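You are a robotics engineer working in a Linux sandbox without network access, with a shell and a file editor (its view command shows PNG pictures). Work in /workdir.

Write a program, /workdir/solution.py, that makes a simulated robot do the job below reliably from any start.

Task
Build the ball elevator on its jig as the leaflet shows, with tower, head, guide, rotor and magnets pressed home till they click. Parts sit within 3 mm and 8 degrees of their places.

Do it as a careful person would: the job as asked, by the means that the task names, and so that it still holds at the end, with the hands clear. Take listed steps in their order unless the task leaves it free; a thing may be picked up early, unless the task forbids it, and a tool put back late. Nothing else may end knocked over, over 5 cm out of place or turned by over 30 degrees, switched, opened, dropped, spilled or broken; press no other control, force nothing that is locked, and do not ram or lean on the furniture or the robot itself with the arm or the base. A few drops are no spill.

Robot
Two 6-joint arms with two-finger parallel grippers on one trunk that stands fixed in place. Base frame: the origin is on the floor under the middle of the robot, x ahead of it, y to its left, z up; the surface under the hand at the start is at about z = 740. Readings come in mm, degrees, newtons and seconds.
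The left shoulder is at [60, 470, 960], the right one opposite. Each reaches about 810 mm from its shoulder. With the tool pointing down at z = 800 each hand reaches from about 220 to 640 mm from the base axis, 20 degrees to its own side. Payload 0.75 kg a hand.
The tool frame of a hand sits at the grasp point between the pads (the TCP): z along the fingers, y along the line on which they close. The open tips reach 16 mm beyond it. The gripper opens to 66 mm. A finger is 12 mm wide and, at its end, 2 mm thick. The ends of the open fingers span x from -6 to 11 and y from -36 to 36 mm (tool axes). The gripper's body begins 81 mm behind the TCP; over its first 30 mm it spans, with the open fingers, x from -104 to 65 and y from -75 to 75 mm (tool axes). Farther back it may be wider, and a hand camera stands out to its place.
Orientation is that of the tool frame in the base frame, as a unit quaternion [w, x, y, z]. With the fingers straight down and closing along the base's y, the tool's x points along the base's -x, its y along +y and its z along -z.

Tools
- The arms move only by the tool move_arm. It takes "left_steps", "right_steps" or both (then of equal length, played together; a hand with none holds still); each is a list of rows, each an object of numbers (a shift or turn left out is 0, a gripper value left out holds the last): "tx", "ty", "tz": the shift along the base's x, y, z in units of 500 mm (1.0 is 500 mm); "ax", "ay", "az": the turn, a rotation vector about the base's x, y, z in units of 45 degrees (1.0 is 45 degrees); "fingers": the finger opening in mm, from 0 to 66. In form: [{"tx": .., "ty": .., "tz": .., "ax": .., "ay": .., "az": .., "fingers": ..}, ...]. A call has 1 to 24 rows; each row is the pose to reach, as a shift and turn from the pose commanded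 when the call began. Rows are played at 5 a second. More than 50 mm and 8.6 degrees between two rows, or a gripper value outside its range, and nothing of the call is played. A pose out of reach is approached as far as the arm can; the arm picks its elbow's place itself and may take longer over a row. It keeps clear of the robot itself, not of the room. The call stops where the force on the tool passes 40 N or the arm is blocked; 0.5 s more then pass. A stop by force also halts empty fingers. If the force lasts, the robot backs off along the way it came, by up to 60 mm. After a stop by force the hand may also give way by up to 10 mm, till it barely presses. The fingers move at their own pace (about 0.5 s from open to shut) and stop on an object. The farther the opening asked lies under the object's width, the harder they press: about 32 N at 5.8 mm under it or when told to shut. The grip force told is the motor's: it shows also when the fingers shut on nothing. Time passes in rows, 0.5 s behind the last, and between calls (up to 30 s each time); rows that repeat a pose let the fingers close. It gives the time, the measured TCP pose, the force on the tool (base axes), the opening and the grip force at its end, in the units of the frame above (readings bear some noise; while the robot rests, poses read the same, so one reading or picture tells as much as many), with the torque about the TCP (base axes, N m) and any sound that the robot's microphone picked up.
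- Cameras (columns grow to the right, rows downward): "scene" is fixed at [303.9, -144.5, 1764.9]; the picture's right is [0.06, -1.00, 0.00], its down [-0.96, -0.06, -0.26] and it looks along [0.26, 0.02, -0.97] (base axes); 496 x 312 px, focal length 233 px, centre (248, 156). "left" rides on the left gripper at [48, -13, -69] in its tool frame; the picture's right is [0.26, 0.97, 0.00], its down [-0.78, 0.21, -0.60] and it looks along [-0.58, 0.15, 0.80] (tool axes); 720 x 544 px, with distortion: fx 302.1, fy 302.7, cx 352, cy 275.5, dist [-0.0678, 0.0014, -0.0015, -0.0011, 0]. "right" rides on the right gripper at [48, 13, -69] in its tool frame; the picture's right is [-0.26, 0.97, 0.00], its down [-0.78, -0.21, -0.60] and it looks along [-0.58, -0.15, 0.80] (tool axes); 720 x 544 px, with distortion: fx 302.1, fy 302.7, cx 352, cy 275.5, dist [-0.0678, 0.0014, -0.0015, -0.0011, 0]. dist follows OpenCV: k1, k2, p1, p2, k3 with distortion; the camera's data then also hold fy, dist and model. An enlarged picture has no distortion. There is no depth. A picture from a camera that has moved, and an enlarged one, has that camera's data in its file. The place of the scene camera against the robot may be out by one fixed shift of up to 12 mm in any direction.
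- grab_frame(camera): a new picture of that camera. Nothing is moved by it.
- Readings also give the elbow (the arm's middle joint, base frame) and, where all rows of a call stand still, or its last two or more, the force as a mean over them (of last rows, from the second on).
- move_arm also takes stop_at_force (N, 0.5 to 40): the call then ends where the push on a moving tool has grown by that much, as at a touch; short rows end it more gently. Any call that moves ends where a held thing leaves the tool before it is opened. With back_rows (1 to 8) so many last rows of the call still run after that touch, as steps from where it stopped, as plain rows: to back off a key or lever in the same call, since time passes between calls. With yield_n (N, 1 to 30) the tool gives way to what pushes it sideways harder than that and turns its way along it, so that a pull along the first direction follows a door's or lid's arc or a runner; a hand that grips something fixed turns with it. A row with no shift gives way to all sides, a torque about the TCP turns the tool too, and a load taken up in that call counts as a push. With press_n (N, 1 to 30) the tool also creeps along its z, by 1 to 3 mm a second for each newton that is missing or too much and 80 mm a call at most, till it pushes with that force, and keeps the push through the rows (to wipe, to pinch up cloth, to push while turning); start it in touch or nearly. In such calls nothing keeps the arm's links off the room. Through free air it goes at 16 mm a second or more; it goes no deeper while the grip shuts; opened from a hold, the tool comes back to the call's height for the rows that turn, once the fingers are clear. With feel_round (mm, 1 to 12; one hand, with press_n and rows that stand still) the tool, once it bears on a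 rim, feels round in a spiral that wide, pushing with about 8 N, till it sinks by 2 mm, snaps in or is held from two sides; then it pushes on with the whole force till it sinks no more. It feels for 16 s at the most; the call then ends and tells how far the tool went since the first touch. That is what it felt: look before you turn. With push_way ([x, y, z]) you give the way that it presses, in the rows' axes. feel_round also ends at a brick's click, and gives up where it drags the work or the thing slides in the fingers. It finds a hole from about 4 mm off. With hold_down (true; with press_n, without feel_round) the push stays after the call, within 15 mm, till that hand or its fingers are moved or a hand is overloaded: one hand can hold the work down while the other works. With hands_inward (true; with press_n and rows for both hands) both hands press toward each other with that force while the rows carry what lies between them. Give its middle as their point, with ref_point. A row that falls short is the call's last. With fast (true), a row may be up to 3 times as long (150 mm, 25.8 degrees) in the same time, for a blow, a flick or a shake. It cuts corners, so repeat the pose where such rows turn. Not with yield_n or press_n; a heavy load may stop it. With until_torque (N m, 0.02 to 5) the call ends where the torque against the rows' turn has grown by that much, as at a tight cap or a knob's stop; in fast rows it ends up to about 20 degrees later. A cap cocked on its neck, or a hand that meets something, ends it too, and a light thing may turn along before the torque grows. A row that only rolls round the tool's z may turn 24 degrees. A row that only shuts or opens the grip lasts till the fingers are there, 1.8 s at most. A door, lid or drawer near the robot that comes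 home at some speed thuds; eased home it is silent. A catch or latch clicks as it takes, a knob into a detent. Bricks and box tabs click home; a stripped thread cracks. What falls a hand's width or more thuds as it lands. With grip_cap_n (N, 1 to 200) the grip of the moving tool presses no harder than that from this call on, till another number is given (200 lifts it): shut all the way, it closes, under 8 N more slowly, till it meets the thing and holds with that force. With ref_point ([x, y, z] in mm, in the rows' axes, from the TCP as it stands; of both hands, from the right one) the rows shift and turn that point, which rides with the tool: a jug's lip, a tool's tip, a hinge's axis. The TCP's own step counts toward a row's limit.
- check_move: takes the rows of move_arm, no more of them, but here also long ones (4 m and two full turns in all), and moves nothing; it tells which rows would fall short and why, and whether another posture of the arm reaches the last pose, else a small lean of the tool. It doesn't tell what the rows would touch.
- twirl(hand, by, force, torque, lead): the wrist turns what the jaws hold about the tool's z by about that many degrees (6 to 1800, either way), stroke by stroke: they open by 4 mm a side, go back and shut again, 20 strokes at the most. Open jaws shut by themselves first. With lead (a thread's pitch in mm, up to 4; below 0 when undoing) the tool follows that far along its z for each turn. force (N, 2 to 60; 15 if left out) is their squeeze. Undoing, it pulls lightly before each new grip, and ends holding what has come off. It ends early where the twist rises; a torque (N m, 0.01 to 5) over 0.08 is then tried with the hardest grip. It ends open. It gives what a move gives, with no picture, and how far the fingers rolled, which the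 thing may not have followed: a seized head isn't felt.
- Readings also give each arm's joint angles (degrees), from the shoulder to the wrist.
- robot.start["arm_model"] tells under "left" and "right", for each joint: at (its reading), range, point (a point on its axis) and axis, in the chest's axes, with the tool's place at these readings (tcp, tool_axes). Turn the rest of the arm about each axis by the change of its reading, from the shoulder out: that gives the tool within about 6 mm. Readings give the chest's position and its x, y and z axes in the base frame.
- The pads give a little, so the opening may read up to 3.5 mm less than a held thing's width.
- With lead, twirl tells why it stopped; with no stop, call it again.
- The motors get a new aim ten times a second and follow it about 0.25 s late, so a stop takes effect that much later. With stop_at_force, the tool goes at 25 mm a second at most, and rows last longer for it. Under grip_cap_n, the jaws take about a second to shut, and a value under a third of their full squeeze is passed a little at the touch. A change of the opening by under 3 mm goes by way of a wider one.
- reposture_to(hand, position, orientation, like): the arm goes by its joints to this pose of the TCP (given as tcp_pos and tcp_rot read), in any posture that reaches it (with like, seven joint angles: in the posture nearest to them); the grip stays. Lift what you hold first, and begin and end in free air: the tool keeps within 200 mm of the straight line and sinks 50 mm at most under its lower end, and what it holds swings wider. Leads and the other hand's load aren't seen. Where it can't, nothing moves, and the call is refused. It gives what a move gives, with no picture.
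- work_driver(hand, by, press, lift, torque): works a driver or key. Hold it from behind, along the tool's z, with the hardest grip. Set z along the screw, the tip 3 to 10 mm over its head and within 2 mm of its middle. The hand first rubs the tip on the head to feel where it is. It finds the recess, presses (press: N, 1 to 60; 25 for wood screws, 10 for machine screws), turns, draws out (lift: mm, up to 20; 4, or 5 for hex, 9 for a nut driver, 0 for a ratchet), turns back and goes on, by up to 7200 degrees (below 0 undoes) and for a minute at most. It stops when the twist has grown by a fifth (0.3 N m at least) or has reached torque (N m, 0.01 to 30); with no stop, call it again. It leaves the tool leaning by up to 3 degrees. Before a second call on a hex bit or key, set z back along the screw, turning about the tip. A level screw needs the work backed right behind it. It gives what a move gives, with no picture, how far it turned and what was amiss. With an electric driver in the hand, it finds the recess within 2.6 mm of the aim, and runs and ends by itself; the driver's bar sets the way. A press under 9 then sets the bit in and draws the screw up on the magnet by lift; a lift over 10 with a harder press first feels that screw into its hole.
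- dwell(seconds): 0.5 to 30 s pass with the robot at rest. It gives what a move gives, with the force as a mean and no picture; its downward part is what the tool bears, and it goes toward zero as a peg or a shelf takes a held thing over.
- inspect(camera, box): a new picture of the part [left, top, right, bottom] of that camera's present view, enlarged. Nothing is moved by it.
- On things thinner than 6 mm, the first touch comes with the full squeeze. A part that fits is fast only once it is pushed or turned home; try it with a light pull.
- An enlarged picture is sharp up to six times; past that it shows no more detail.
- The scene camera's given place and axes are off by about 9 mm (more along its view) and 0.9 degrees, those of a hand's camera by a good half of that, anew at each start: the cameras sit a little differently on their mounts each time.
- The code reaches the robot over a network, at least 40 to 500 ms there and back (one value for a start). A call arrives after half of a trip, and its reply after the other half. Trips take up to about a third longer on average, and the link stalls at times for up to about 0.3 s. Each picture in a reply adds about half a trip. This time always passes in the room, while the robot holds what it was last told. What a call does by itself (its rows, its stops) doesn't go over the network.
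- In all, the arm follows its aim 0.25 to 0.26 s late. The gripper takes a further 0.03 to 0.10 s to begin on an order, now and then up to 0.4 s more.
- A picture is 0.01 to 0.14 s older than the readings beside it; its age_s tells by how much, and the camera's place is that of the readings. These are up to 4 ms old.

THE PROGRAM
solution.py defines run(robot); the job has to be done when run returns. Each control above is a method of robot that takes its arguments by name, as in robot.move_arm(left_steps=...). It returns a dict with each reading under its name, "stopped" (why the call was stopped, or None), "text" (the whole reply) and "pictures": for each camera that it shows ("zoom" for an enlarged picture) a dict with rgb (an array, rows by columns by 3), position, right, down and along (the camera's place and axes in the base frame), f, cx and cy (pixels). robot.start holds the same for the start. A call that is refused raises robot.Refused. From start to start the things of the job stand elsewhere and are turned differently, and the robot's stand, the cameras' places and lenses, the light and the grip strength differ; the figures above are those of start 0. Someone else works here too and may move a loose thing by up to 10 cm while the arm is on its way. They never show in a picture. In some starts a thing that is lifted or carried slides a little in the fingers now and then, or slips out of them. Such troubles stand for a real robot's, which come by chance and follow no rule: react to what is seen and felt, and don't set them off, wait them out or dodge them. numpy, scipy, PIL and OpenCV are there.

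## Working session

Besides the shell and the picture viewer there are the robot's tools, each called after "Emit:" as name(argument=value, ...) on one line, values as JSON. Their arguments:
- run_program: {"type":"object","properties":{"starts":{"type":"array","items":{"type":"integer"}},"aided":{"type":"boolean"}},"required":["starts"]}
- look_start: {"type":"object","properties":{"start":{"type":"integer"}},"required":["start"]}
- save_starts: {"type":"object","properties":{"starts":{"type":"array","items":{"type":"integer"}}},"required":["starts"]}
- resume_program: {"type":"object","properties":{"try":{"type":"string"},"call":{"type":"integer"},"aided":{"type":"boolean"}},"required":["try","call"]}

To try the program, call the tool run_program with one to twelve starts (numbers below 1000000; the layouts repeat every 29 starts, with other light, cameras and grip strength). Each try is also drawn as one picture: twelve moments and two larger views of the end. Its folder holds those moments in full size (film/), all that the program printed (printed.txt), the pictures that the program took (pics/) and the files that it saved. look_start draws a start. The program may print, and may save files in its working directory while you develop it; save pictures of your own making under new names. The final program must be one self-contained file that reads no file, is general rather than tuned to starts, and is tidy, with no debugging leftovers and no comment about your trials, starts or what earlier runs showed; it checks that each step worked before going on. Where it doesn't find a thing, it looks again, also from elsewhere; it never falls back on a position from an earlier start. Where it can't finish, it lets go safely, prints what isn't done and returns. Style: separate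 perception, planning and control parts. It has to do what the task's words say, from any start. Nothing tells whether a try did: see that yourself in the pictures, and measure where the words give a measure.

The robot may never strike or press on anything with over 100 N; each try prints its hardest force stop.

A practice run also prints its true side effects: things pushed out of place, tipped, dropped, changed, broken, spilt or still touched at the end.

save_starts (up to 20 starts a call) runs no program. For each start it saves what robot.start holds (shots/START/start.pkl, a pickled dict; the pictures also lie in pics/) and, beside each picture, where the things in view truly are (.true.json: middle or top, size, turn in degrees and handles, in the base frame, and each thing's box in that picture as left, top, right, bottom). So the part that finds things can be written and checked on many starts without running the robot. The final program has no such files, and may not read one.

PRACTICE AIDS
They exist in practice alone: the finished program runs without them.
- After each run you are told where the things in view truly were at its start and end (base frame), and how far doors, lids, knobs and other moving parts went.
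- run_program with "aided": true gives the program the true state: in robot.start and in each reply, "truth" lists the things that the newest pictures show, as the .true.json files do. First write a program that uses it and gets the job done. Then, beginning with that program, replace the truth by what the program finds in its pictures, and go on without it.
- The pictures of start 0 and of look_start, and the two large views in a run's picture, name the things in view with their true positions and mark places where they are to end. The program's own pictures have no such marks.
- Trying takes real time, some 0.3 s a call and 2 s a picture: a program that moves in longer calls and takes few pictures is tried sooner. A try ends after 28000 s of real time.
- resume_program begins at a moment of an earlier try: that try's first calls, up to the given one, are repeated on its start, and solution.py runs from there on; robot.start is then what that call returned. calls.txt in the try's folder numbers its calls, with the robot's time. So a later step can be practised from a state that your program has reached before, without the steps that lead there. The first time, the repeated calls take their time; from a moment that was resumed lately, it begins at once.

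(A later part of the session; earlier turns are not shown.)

```bash
cd /workdir && wc -l src/*.py tools/* exp/*
```

```text
    13 src/00_head.py
   270 src/10_geometry.py
    77 src/15_kinematics.py
   129 src/20_shapes.py
   315 src/30_vision.py
   139 src/35_map.py
   343 src/40_finding.py
   191 src/50_space.py
   165 src/60_control.py
   206 src/70_bench.py
    13 tools/bias.py
     3 tools/build.sh
    35 tools/bulk.py
    52 tools/cal2.py
    26 tools/calib.py
    40 tools/debug.py
    44 tools/dev.py
    10 tools/ed.py
    43 tools/finger.py
    40 tools/finger2.py
    23 tools/ident.py
    17 tools/layouts.py
     3 tools/lg.sh
    50 tools/measure.py
    63 tools/models.py
    14 tools/mont.py
     0 tools/params.json
     7 tools/truth.py
    10 tools/views.py
    17 exp/c1.py
     8 exp/c2.py
    13 exp/c3.py
    12 exp/e1.py
    17 exp/e2.py
    18 exp/e3.py
    38 exp/e4.py
    28 exp/e5.py
    25 exp/e6.py
    35 exp/e7.py
    31 exp/e8.py
    23 exp/kin.py
    45 exp/lib0.py
    40 exp/view.py
  2691 total
```

```bash
cd /workdir && cat src/00_head.py src/10_geometry.py src/15_kinematics.py
```

```text
"""Builds the ball elevator on its jig with two soft arms and their hand cameras.

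Lengths are in mm and angles in degrees. A pose is a 4 x 4 matrix.
The file runs from geometry and shapes through perception and planning to control and the job itself.
"""
import itertools
from functools import cached_property, lru_cache

import cv2
import numpy as np
from scipy.spatial import ConvexHull, cKDTree
from scipy.spatial.transform import Rotation


# ======================================================================================================
# Geometry
# ======================================================================================================

X, Y, Z = np.eye(3)
RAD = np.pi / 180
norm = np.linalg.norm


def first(items):
    return items[0]


def unit(v):
    v = np.asarray(v, float)
    return v / np.maximum(norm(v, axis=-1, keepdims=True), 1e-12)


def pose(position=(0, 0, 0), axes=None):
    T = np.eye(4)
    T[:3, 3] = position
    if axes is not None:
        T[:3, :3] = axes
    return T


def shift(x=0.0, y=0.0, z=0.0):
    return pose((x, y, z))


def turn(vector):
    """The pose turned by this rotation vector."""
    return pose(axes=cv2.Rodrigues(np.asarray(vector, float) * RAD)[0])


def turn_about(point, vector):
    return pose(point) @ turn(vector) @ pose(-np.asarray(point, float))


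def turn_of(T):
    return Rotation.from_matrix(T[:3, :3]).as_rotvec(degrees=True)


def turn_between(a, b):
    """The shortest rotation vector that takes direction a to direction b."""
    return unit(np.cross(a, b)) * angle_between(a, b)


def angle_between(a, b):
    return np.arccos(np.clip((unit(a) * unit(b)).sum(-1), -1, 1)) / RAD


def inverse(T):
    return np.linalg.inv(T)


def apply(T, points):
    return np.asarray(points, float) @ T[:3, :3].T + T[:3, 3]


def apply_each(stack, point):
    return stack[..., :3, :3] @ point + stack[..., :3, 3]


def nudged(T, step):
    """T moved by a shift and a rotation vector given in its own axes."""
    return T @ pose(step[:3]) @ turn(step[3:])


def difference(A, B):
    """The step for which nudged(A, step) is B."""
    E = inverse(A) @ B
    return np.r_[E[:3, 3], turn_of(E)]


def gap(A, B):
    """Distance and angle between two poses."""
    step = difference(A, B)
    return norm(step[:3]), norm(step[3:])


def axes_from(z, y):
    """Axes with this z, and y as near to the given one as can be; works on stacks of vectors."""
    z, y = np.broadcast_arrays(unit(z), y)
    x = unit(np.cross(y, z))
    return np.stack([x, np.cross(z, x), z], -1)


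def poses(positions, axes):
    positions, _ = np.broadcast_arrays(positions, axes[..., 0])
    T = np.zeros(positions.shape[:-1] + (4, 4))
    T[..., :3, :3], T[..., :3, 3], T[..., 3, 3] = axes, positions, 1
    return T


def heading(azimuth, elevation=0.0):
    a, e = np.broadcast_arrays(np.multiply(azimuth, RAD), np.multiply(elevation, RAD))
    return np.stack([np.cos(a) * np.cos(e), np.sin(a) * np.cos(e), np.sin(e)], -1)


def carry_over(T):
    """The matrix that gives a small step of a frame as the step of frame T, which rides on it."""
    back = T[:3, :3].T
    M = np.zeros((6, 6))
    M[:3, :3] = M[3:, 3:] = back
    M[:3, 3:] = back @ np.cross(np.eye(3), T[:3, 3]).T * RAD
    return M


def box(x0, x1, y0, y1, z0, z1):
    return np.array(list(itertools.product((x0, x1), (y0, y1), (z0, z1))), float)


def prism(outline, low, high, axis=2):
    """The corners of a convex outline drawn out along an axis."""
    outline = np.asarray(outline, float)
    return np.vstack([np.insert(outline, axis, level, axis=1) for level in (low, high)])


def circle(radius, centre=(0, 0), sides=24):
    return centre + radius * (1 + 3.3 / sides ** 2) * heading(np.arange(sides) * 360 / sides)[:, :2]


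def rounded(x0, x1, y0, y1, radius):
    corners = [(x1 - radius, y1 - radius), (x0 + radius, y1 - radius),
               (x0 + radius, y0 + radius), (x1 - radius, y0 + radius)]
    return np.vstack([c + radius * heading(90 * k + np.linspace(0, 90, 5))[:, :2] for k, c in enumerate(corners)])


def mirrored(half):
    """An outline from its half at positive y."""
    return np.vstack([half, np.multiply(half, (1, -1))])


def planes_of(corners):
    planes = ConvexHull(corners).equations
    alike = np.abs(planes[:, None] - planes[None]).max(-1) < 1e-4
    return planes[alike.argmax(1) == np.arange(len(planes))]


def clipped(corners, plane):
    """The part of a convex piece behind a plane, or None."""
    height = corners @ plane[:3] + plane[3]
    if height.min() > -1e-3:
        return None
    low, high = height < -1e-6, height > 1e-6
    share = (height[low][:, None] / (height[low][:, None] - height[high]))[..., None]
    crossings = corners[low][:, None] * (1 - share) + corners[high] * share
    points = np.vstack([corners[~high], crossings.reshape(-1, 3)])
    return points[ConvexHull(points).vertices]


def carved(pieces, *holes):
    """Convex pieces that fill the given ones less the convex holes."""
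    for hole in holes:
        kept, planes = [], planes_of(hole)
        for piece in pieces:
            rest, outside = piece, []
            for plane in planes:
                outside.append(clipped(rest, -plane))
                rest = clipped(rest, plane)
                if rest is None:
                    break
            kept += [piece] if rest is None else [part for part in outside if part is not None]
        pieces = kept
    return pieces


class Shape:
    """A solid made of convex pieces, with points along its edges and over its surface."""

    def __init__(self, pieces, colour="plain", spacing=1.0):
        self.pieces, self.colour, self.spacing = [np.asarray(p, float) for p in pieces], colour, spacing
        planes = [planes_of(p) for p in self.pieces]
        self.planes = np.vstack(planes).astype(np.float32)
        ends = np.cumsum([len(p) for p in planes])
        self.spans = [slice(a, b) for a, b in zip(np.r_[0, ends], ends)]
        corners = np.vstack(self.pieces)
        self.corners = corners[ConvexHull(corners).vertices]
        self.low, self.high = corners.min(0), corners.max(0)
        self.centre = (self.low + self.high) / 2
        self.radius = norm(corners - self.centre, axis=1).max()

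    def heights(self, points):
        return self.planes[:, :3] @ np.asarray(points, np.float32).T + self.planes[:, 3:]

    def distance(self, points):
        """A lower bound of each point's distance; negative inside."""
        heights = self.heights(points)
        return np.min([heights[span].max(0) for span in self.spans], 0)

    def blocks(self, starts, ends, margin):
        """Which of the straight lines pass through the solid, grown by the margin."""
        a = self.heights(starts) - np.float32(margin)
        rate = self.heights(np.atleast_2d(ends)) - np.float32(margin) - a
        falling = rate < 0
        crossing = -a / np.where(falling, rate - np.float32(1e-9), rate + np.float32(1e-9))
        enter, leave = np.where(falling, crossing, np.float32(0)), np.where(falling, np.float32(1), crossing)
        hit = np.zeros(len(starts), bool)
        for span in self.spans:
            hit |= enter[span].max(0, initial=0) < leave[span].min(0, initial=1)
        return hit

    @cached_property
    def edges(self):
        """Points on the edges, their directions, the normals of the two faces, and the inner angles."""
        points, ways, faces = [], [], []
        for piece in self.pieces:
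            hull = ConvexHull(piece)
            normals = hull.equations[:, :3]
            for i, k in zip(*np.nonzero(hull.neighbors > np.arange(len(normals))[:, None])):
                if normals[i] @ normals[hull.neighbors[i, k]] < 0.9999:
                    a, b = piece[np.delete(hull.simplices[i], k)]
                    count = max(1, round(norm(b - a) / self.spacing))
                    points.append(a + np.outer((np.arange(count) + 0.5) / count, b - a))
                    ways += [b - a] * count
                    faces += [normals[i]] * count
        points, ways, one = np.vstack(points), unit(ways), np.array(faces)
        pairs = cKDTree(points).query_pairs(0.55 * self.spacing, output_type="ndarray").T
        twice = (np.abs((ways[pairs[0]] * ways[pairs[1]]).sum(1)) > 0.9999) & \
                (norm(np.cross(points[pairs[0]] - points[pairs[1]], ways[pairs[0]]), axis=1) < 0.01)
        points, ways, one = (np.delete(a, pairs[1][twice], 0) for a in (points, ways, one))
        two = np.cross(ways, one)

        def around(angle):
            angle = np.reshape(angle, (-1, 1)) * RAD
            return one * np.cos(angle) + two * np.sin(angle)

        def solid(angle):
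            return self.distance(points + 0.05 * around(angle)) < 1e-4

        def border(angle, entering):
            for step in 30 / 2 ** np.arange(1, 7):
                angle = np.where(solid(angle + step) == entering, angle, angle + step)
            return angle

        inside = np.stack([solid(a) for a in range(7, 367, 30)], 1)
        enters, leaves = ~inside & np.roll(inside, -1, 1), inside & ~np.roll(inside, -1, 1)
        begin, end = border(7.0 + 30 * enters.argmax(1), True), border(7.0 + 30 * leaves.argmax(1), False)
        inner = (end - begin) % 360
        real = (enters.sum(1) == 1) & (np.abs(inner - 180) > 4)
        return tuple(a[real] for a in (points, ways, around(begin - 90), around(end + 90), inner))

    @cached_property
    def skin(self):
        """A few dozen points spread over the solid's edges."""
        points = np.vstack([self.corners, self.edges[0]])
        chosen, distance = [], norm(points - self.centre, axis=1)
        for _ in range(48):
            chosen.append(points[distance.argmax()])
            distance = np.minimum(distance, norm(points - chosen[-1], axis=1))
        return np.array(chosen)

    def outline(self, eye, most=400):
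        """The edge points seen from the eye: places, directions, the way outwards, and whether on the rim."""
        points, ways, one, two, inner = self.edges
        sight = eye - points
        faces_a, faces_b = (sight * one).sum(1) > 0, (sight * two).sum(1) > 0
        hiding = (faces_a != faces_b) & (inner < 180)
        index = np.flatnonzero(hiding | faces_a & faces_b & (np.abs(inner - 180) > 32))
        index = index[::1 + len(index) // (2 * most)]
        index = index[~self.blocks(points[index], eye, -0.02)]
        outwards = unit(np.cross(ways[index], sight[index]))
        outwards *= np.sign((outwards * (one[index] + two[index])).sum(1))[:, None]
        rim = hiding[index]
        beside = points[index][rim] + 0.3 * outwards[rim]
        rim[rim] = ~self.blocks(beside, beside + 2 * self.radius * unit(beside - eye), 0)
        return points[index], ways[index], outwards, rim


# ======================================================================================================
# The arms' kinematics (six joints; all functions work on stacks of postures)
# ======================================================================================================

HANDS = ("left", "right")
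SIDE = {"left": 1.0, "right": -1.0}
UPPER_ARM, UPPER_BEND, FOREARM, WRIST_TO_TCP = 305.85, 11.227, 300.0, 199.75
JOINT_LOW = np.array([-40, -60, 36, -168, 12, -168.0])
JOINT_HIGH = np.array([95, 66, 150, 168, 116, 168.0])


def other_hand(hand):
    return HANDS[1 - HANDS.index(hand)]


def spin(axis, angles):
    """Rotation matrices about one of the three axes."""
    c, s = np.cos(angles * RAD), np.sin(angles * RAD)
    i, j = (axis + 1) % 3, (axis + 2) % 3
    R = np.zeros(np.shape(angles) + (3, 3))
    R[..., axis, axis], R[..., i, i], R[..., j, j], R[..., i, j], R[..., j, i] = 1, c, c, -s, s
    return R


class Chain:
    """The links of one arm."""

    TOOL = np.array([[0, 0, 1.0], [0, 1, 0], [-1, 0, 0]])

    def __init__(self, hand, shoulder):
        self.shoulder, self.stand = np.asarray(shoulder, float), np.eye(3)
        self.signs = np.where([1, 0, 0, 1, 0, 1], -SIDE[hand], 1)

    def links(self, q):
        """The tool's pose, and each joint's place and axis."""
        q = np.moveaxis(np.asarray(q, float) * self.signs, -1, 0)
        waist = self.stand @ spin(2, q[0])
        elbow = self.shoulder + UPPER_ARM * (waist @ spin(1, q[1] + UPPER_BEND))[..., 2]
        forearm = waist @ spin(1, q[1] + q[2] - 90) @ spin(0, q[3])
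        wrist = elbow + FOREARM * forearm[..., 0]
        hand = forearm @ spin(1, q[4]) @ spin(0, q[5])
        shoulder = np.broadcast_to(self.shoulder, elbow.shape)
        places = np.stack([shoulder, shoulder, elbow, wrist, wrist, wrist], -2)
        axes = np.stack([waist[..., 2], waist[..., 1], waist[..., 1], forearm[..., 0], forearm[..., 1], hand[..., 0]], -2)
        return poses(wrist + WRIST_TO_TCP * hand[..., 0], hand @ self.TOOL), places, axes * self.signs[:, None]

    def tool(self, q):
        return self.links(q)[0]

    def rates(self, q):
        """The tool's step, in its own axes, for one degree of each joint."""
        T, places, axes = self.links(q)
        return np.hstack([np.cross(axes, T[:3, 3] - places) @ T[:3, :3] * RAD, axes @ T[:3, :3]]).T

    def posture(self, T):
        """The joint angles that give the tool this pose; out of reach, the elbow comes out straight."""
        wrist = (T[..., :3, 3] - WRIST_TO_TCP * T[..., :3, 2] - self.shoulder) @ self.stand
        span = norm(wrist, axis=-1)
        lean = np.arctan2(np.hypot(wrist[..., 0], wrist[..., 1]), wrist[..., 2]) / RAD
        rise, drop = (np.arccos(np.clip((a * a + span * span - b * b) / (2 * a * span), -1, 1)) / RAD
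                      for a, b in ((UPPER_ARM, FOREARM), (FOREARM, UPPER_ARM)))
        waist, shoulder = np.arctan2(wrist[..., 1], wrist[..., 0]) / RAD, lean - rise - UPPER_BEND
        M = np.swapaxes(self.stand @ spin(2, waist) @ spin(1, lean + drop - 90), -1, -2) @ T[..., :3, :3] @ self.TOOL.T
        roll, twist = np.arctan2(M[..., 1, 0], -M[..., 2, 0]), np.arctan2(M[..., 0, 1], M[..., 0, 2])
        bend = np.arccos(np.clip(M[..., 0, 0], -1, 1))
        return np.stack([waist, shoulder, lean + drop - shoulder, roll / RAD, bend / RAD, twist / RAD], -1) * self.signs

    def loads(self, q):
        """About the torque (N m) that the arm's own weight puts on each joint."""
        T, places, axes = self.links(q)
        shoulder, elbow, wrist = places[..., 1, :], places[..., 2, :], places[..., 3, :]
        masses = [(0.8, 0.3 * shoulder + 0.7 * elbow, 2), (0.75, 0.4 * elbow + 0.6 * wrist, 3),
                  (1.0, T[..., :3, :] @ [-18, 0, -115, 1], 6)]
        return sum(mass * 9.81e-3 * np.cross(at[..., None, :] - places, axes)[..., 2] * (np.arange(6) < joints)
                   for mass, at, joints in masses)
```

```bash
cd /workdir && cat src/20_shapes.py
```

```text
# ======================================================================================================
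# The kit and the fingers (a part's front is its -x, its top its +z, as it sits in the elevator)
# ======================================================================================================

TABLE = 740.0
MIDDLE = np.array([460, -60, TABLE])
TRAY_FLOOR = 4.0
ROTOR_ARM = 48.0


def tenon(outline, depth, chamfer):
    outline = np.asarray(outline, float)
    return np.vstack([prism(outline, chamfer - depth, 0),
                      prism(outline - chamfer * np.sign(outline - outline.mean(0)), -depth, 0)])


def oblong(x0, x1, y0, y1):
    return list(itertools.product((x0, x1), (y0, y1)))


def jig_shape():
    pocket = mirrored([(-45.55, 14.2), (-30.25, 29.5), (40.3, 29.5), (45.55, 24.2)])
    return Shape(carved([prism(rounded(-75, 75, -55, 55, 7.5), 2.5, 14)], prism(pocket, 9, 20)), "blue", 2.0)


def foot_shape():
    body = np.vstack([prism(mirrored([(-45, 14), (-30, 29), (40, 29), (45, 24)]), 1.45, 14),
                      prism(mirrored([(-43.5, 13.4), (-29.4, 27.5), (39.4, 27.5), (43.5, 23.4)]), 0, 0)])
    socket = prism(mirrored([(11.3, 14.3), (31.8, 10.2)]), 5.1, 20)
    ramp = prism([(-22.15, 12.5), (8.3, 10.15), (8.3, 20), (-22.15, 20)], -16.25, -1.75, 0)
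    groove = np.vstack([prism(circle(8, (0, 19.75)), -45.1, -45.1, 0), prism(circle(8, (0, 18.5)), -16, -16, 0)])
    return Shape(carved([body], socket, ramp, groove), "plain", 1.3)


def tower_shape():
    arch = np.vstack([circle(6.9, (0, 29.35)), [(-6.9, 5.65), (6.9, 5.65)]])
    body = carved([prism(rounded(-14.52, 14.52, -21, 21, 1.4), 0, 62.3)],
                  box(-20, 20, -8.27, 8.27, 54.3, 80), box(-11.87, 20, -10.27, 10.27, 54.3, 80),
                  box(8.97, 12.23, -13.25, 13.25, 42.5, 80), box(8.97, 20, -8, 8, 42.5, 80),
                  box(-11.25, 5.25, 13.1, 18.15, 54.5, 80), box(-8.72, 2.72, -18.15, -13.1, 54.5, 80),
                  prism(arch, -20, 20, 0))
    return Shape(body + [tenon(mirrored([(-10, 14), (10, 10.05)]), 9.3, 1.15)])


def head_shape():
    waist = box(-11.45, 11.45, -13.15, 13.5, 28.6, 28.6)
    legs = carved([np.vstack([box(-11.45, 11.45, -21, 21, 0, 11.9), waist])], box(-20, 20, -10.5, 10.5, -1, 8.4))
    top = carved([np.vstack([waist, box(-21.45, 15.05, -16.05, 24.1, 47, 56.8)])],
                 prism(mirrored([(-17.28, 4.28), (-0.76, 3.02)]) + (0, 15.6), 48.6, 80),
                 prism(circle(8.23, (0, 62.36)), -40, 40, 0))
    tenons = [tenon(oblong(-8, 8, 13.35, 17.9), 8, 0.95), tenon(oblong(-5.45, 5.45, -17.9, -13.35), 8, 0.95)]
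    return Shape(legs + top + tenons)


def cover_shape():
    plate = np.vstack([box(0, 2.65, -12.95, 12.95, 0.9, 34), box(0.9, 1.75, -11.9, 11.9, 0, 0)])
    return Shape([plate, box(0, 9.4, -12.95, 12.95, 23.45, 34)], "green", 0.8)


def guide_shape():
    outer = [(-12.5, 3.93), (-19.95, 0.61), (-25.06, -4.96), (-28.73, -12.54), (-30.79, -20.41), (-31.17, -26.75)]
    inner = [(-12.5, -5.5), (-14.02, -7.97), (-17.07, -9.35), (-19.68, -14.08), (-24.6, -23.57), (-26.24, -28.49)]
    wall = [prism(outer[i:i + 2] + inner[i:i + 2], 0, 13.2) for i in range(5)]
    peg = tenon(mirrored([(-8.1, 3.97), (8.1, 2.83)]), 8.1, 1.0)
    return Shape(wall + [box(-13.15, 10, -7.45, 5.85, 0, 13.2), peg], "green", 0.8)


def motor_shape():
    can = prism(circle(10.26), 13.77, 30.64, 0)
    can = clipped(clipped(can, np.array([0, 0, 1, -8.08])), np.array([0, 0, -1, -8.08]))
    cap = prism(oblong(-6.35, 6.35, -8.2, 8.2) + oblong(-10.04, 10.04, -3.1, 3.1), 30.64, 34, 0)
    plates = [prism(rounded(-8.2, 8.2, -8.2, 8.2, 0.8), x, x + 1.08, 0) for x in (0, 6.15, 12.69)]
    shaft = np.vstack([prism(circle(2.05), -9.8, 0, 0), prism(circle(1.0), -10.5, 0, 0)])
    pieces = [can, cap, shaft, prism(circle(4.14), -1.02, 0, 0), box(0, 13.77, -7.3, 7.3, -6.4, 6.4)] + plates
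    return Shape([0.98 * piece for piece in pieces], "plain", 0.8)


def rotor_shape():
    """The rotor lies on its back, with the knob along +z."""
    ring = carved([prism(circle(8, (ROTOR_ARM, 0)), 0, 9.6)], prism(circle(5.24, (ROTOR_ARM, 0)), 2.95, 20))
    arm = ring + [box(0, ROTOR_ARM - 6, -4.98, 4.98, 0, 9.6)]
    arms = [apply(turn(Z * angle), piece) for angle in (0, 120, 240) for piece in arm]
    return Shape(arms + [prism(circle(11.1), 0, 9.6), prism(circle(7.93), 9.6, 22.7)], "green", 1.2)


def tray_shape(holders):
    rim = carved([prism(rounded(-110, 110, -110, 110, 6), 0, 10)], prism(rounded(-107, 107, -107, 107, 3), 4, 20))
    return Shape(rim + holders, "plain", 3.0)


RINGS = [(-80, 72), (-40, 72), (0, 72)]
SHAPES = {
    "jig": jig_shape(), "foot": foot_shape(), "tower": tower_shape(), "cover": cover_shape(),
    "motor": motor_shape(), "head": head_shape(), "guide": guide_shape(), "rotor": rotor_shape(),
    "magnet": Shape([np.vstack([prism(circle(5), 0.85, 14.15), prism(circle(4.15), 0, 15)])], "plain", 0.8),
    "leaflet": Shape([prism([(-96, 0), (96, 0), (38, 265)], -210, 210, 1)], "plain", 6.0),
    "table": Shape([box(-400, 400, -625, 625, -25, 0)], "plain", 20.0),
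    "dark tray": tray_shape([box(64, 77, 35.5, 73, 4, 19)]),
    "white tray": tray_shape([prism(rounded(24, 86, 38, 90, 4), 4, 13)] + [prism(circle(9, c, 12), 4, 9) for c in RINGS]),
}
PARTS = ("foot", "tower", "cover", "motor", "head", "guide", "rotor", "magnet", "magnet", "magnet")
USUAL_RESTS = {"cover": 5, "guide": 12, "magnet": 2}


def twins(kind):
    """The turns that leave a part as it looks."""
    if kind == "rotor":
        return [turn(Z * angle) for angle in (0, 120, 240)]
    return [np.eye(4)] + [turn(X * 180)] * (kind == "motor") + [turn_about((0, 0, 7.5), X * 180)] * (kind == "magnet")


FINGER_END = np.vstack([box(-1.23, 8.66, 0, 1.69, 15.26, 15.26), box(-17.58, 17.81, 4.59, 21.62, -30, -30)])
FINGER_BACK = [np.vstack([box(-16, 15.5, 3.2, 17.5, -24, -24), box(-24, 27, 4, 26, -42, -50), box(-21, 20, 5, 26, -58, -58)]),
               box(-21, 19, 0, 24, -81, -56)]
HAND_BODY = Shape([box(-20, 16, -74, 74, -103, -78), box(-28, 26, -28, 28, -230, -100), box(-110, -28, -22, 22, -138, -96),
                   box(16, 70, -26, 26, -100, -68)], "black")
PAD = np.array([3.7, 0, 13.5])


@lru_cache(maxsize=32)
def finger_shape(opening, whole=True):
    """Both fingers in the tool frame; without their back parts, they keep only the edges that are exact."""
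    pieces = [FINGER_END] + FINGER_BACK * whole
    shape = Shape([(piece + Y * opening / 2) * (1, side, 1) for piece in pieces for side in (1, -1)], "black", 0.7)
    if not whole:
        shape.edges = tuple(a[shape.edges[0][:, 2] > -18] for a in shape.edges)
    return shape
```

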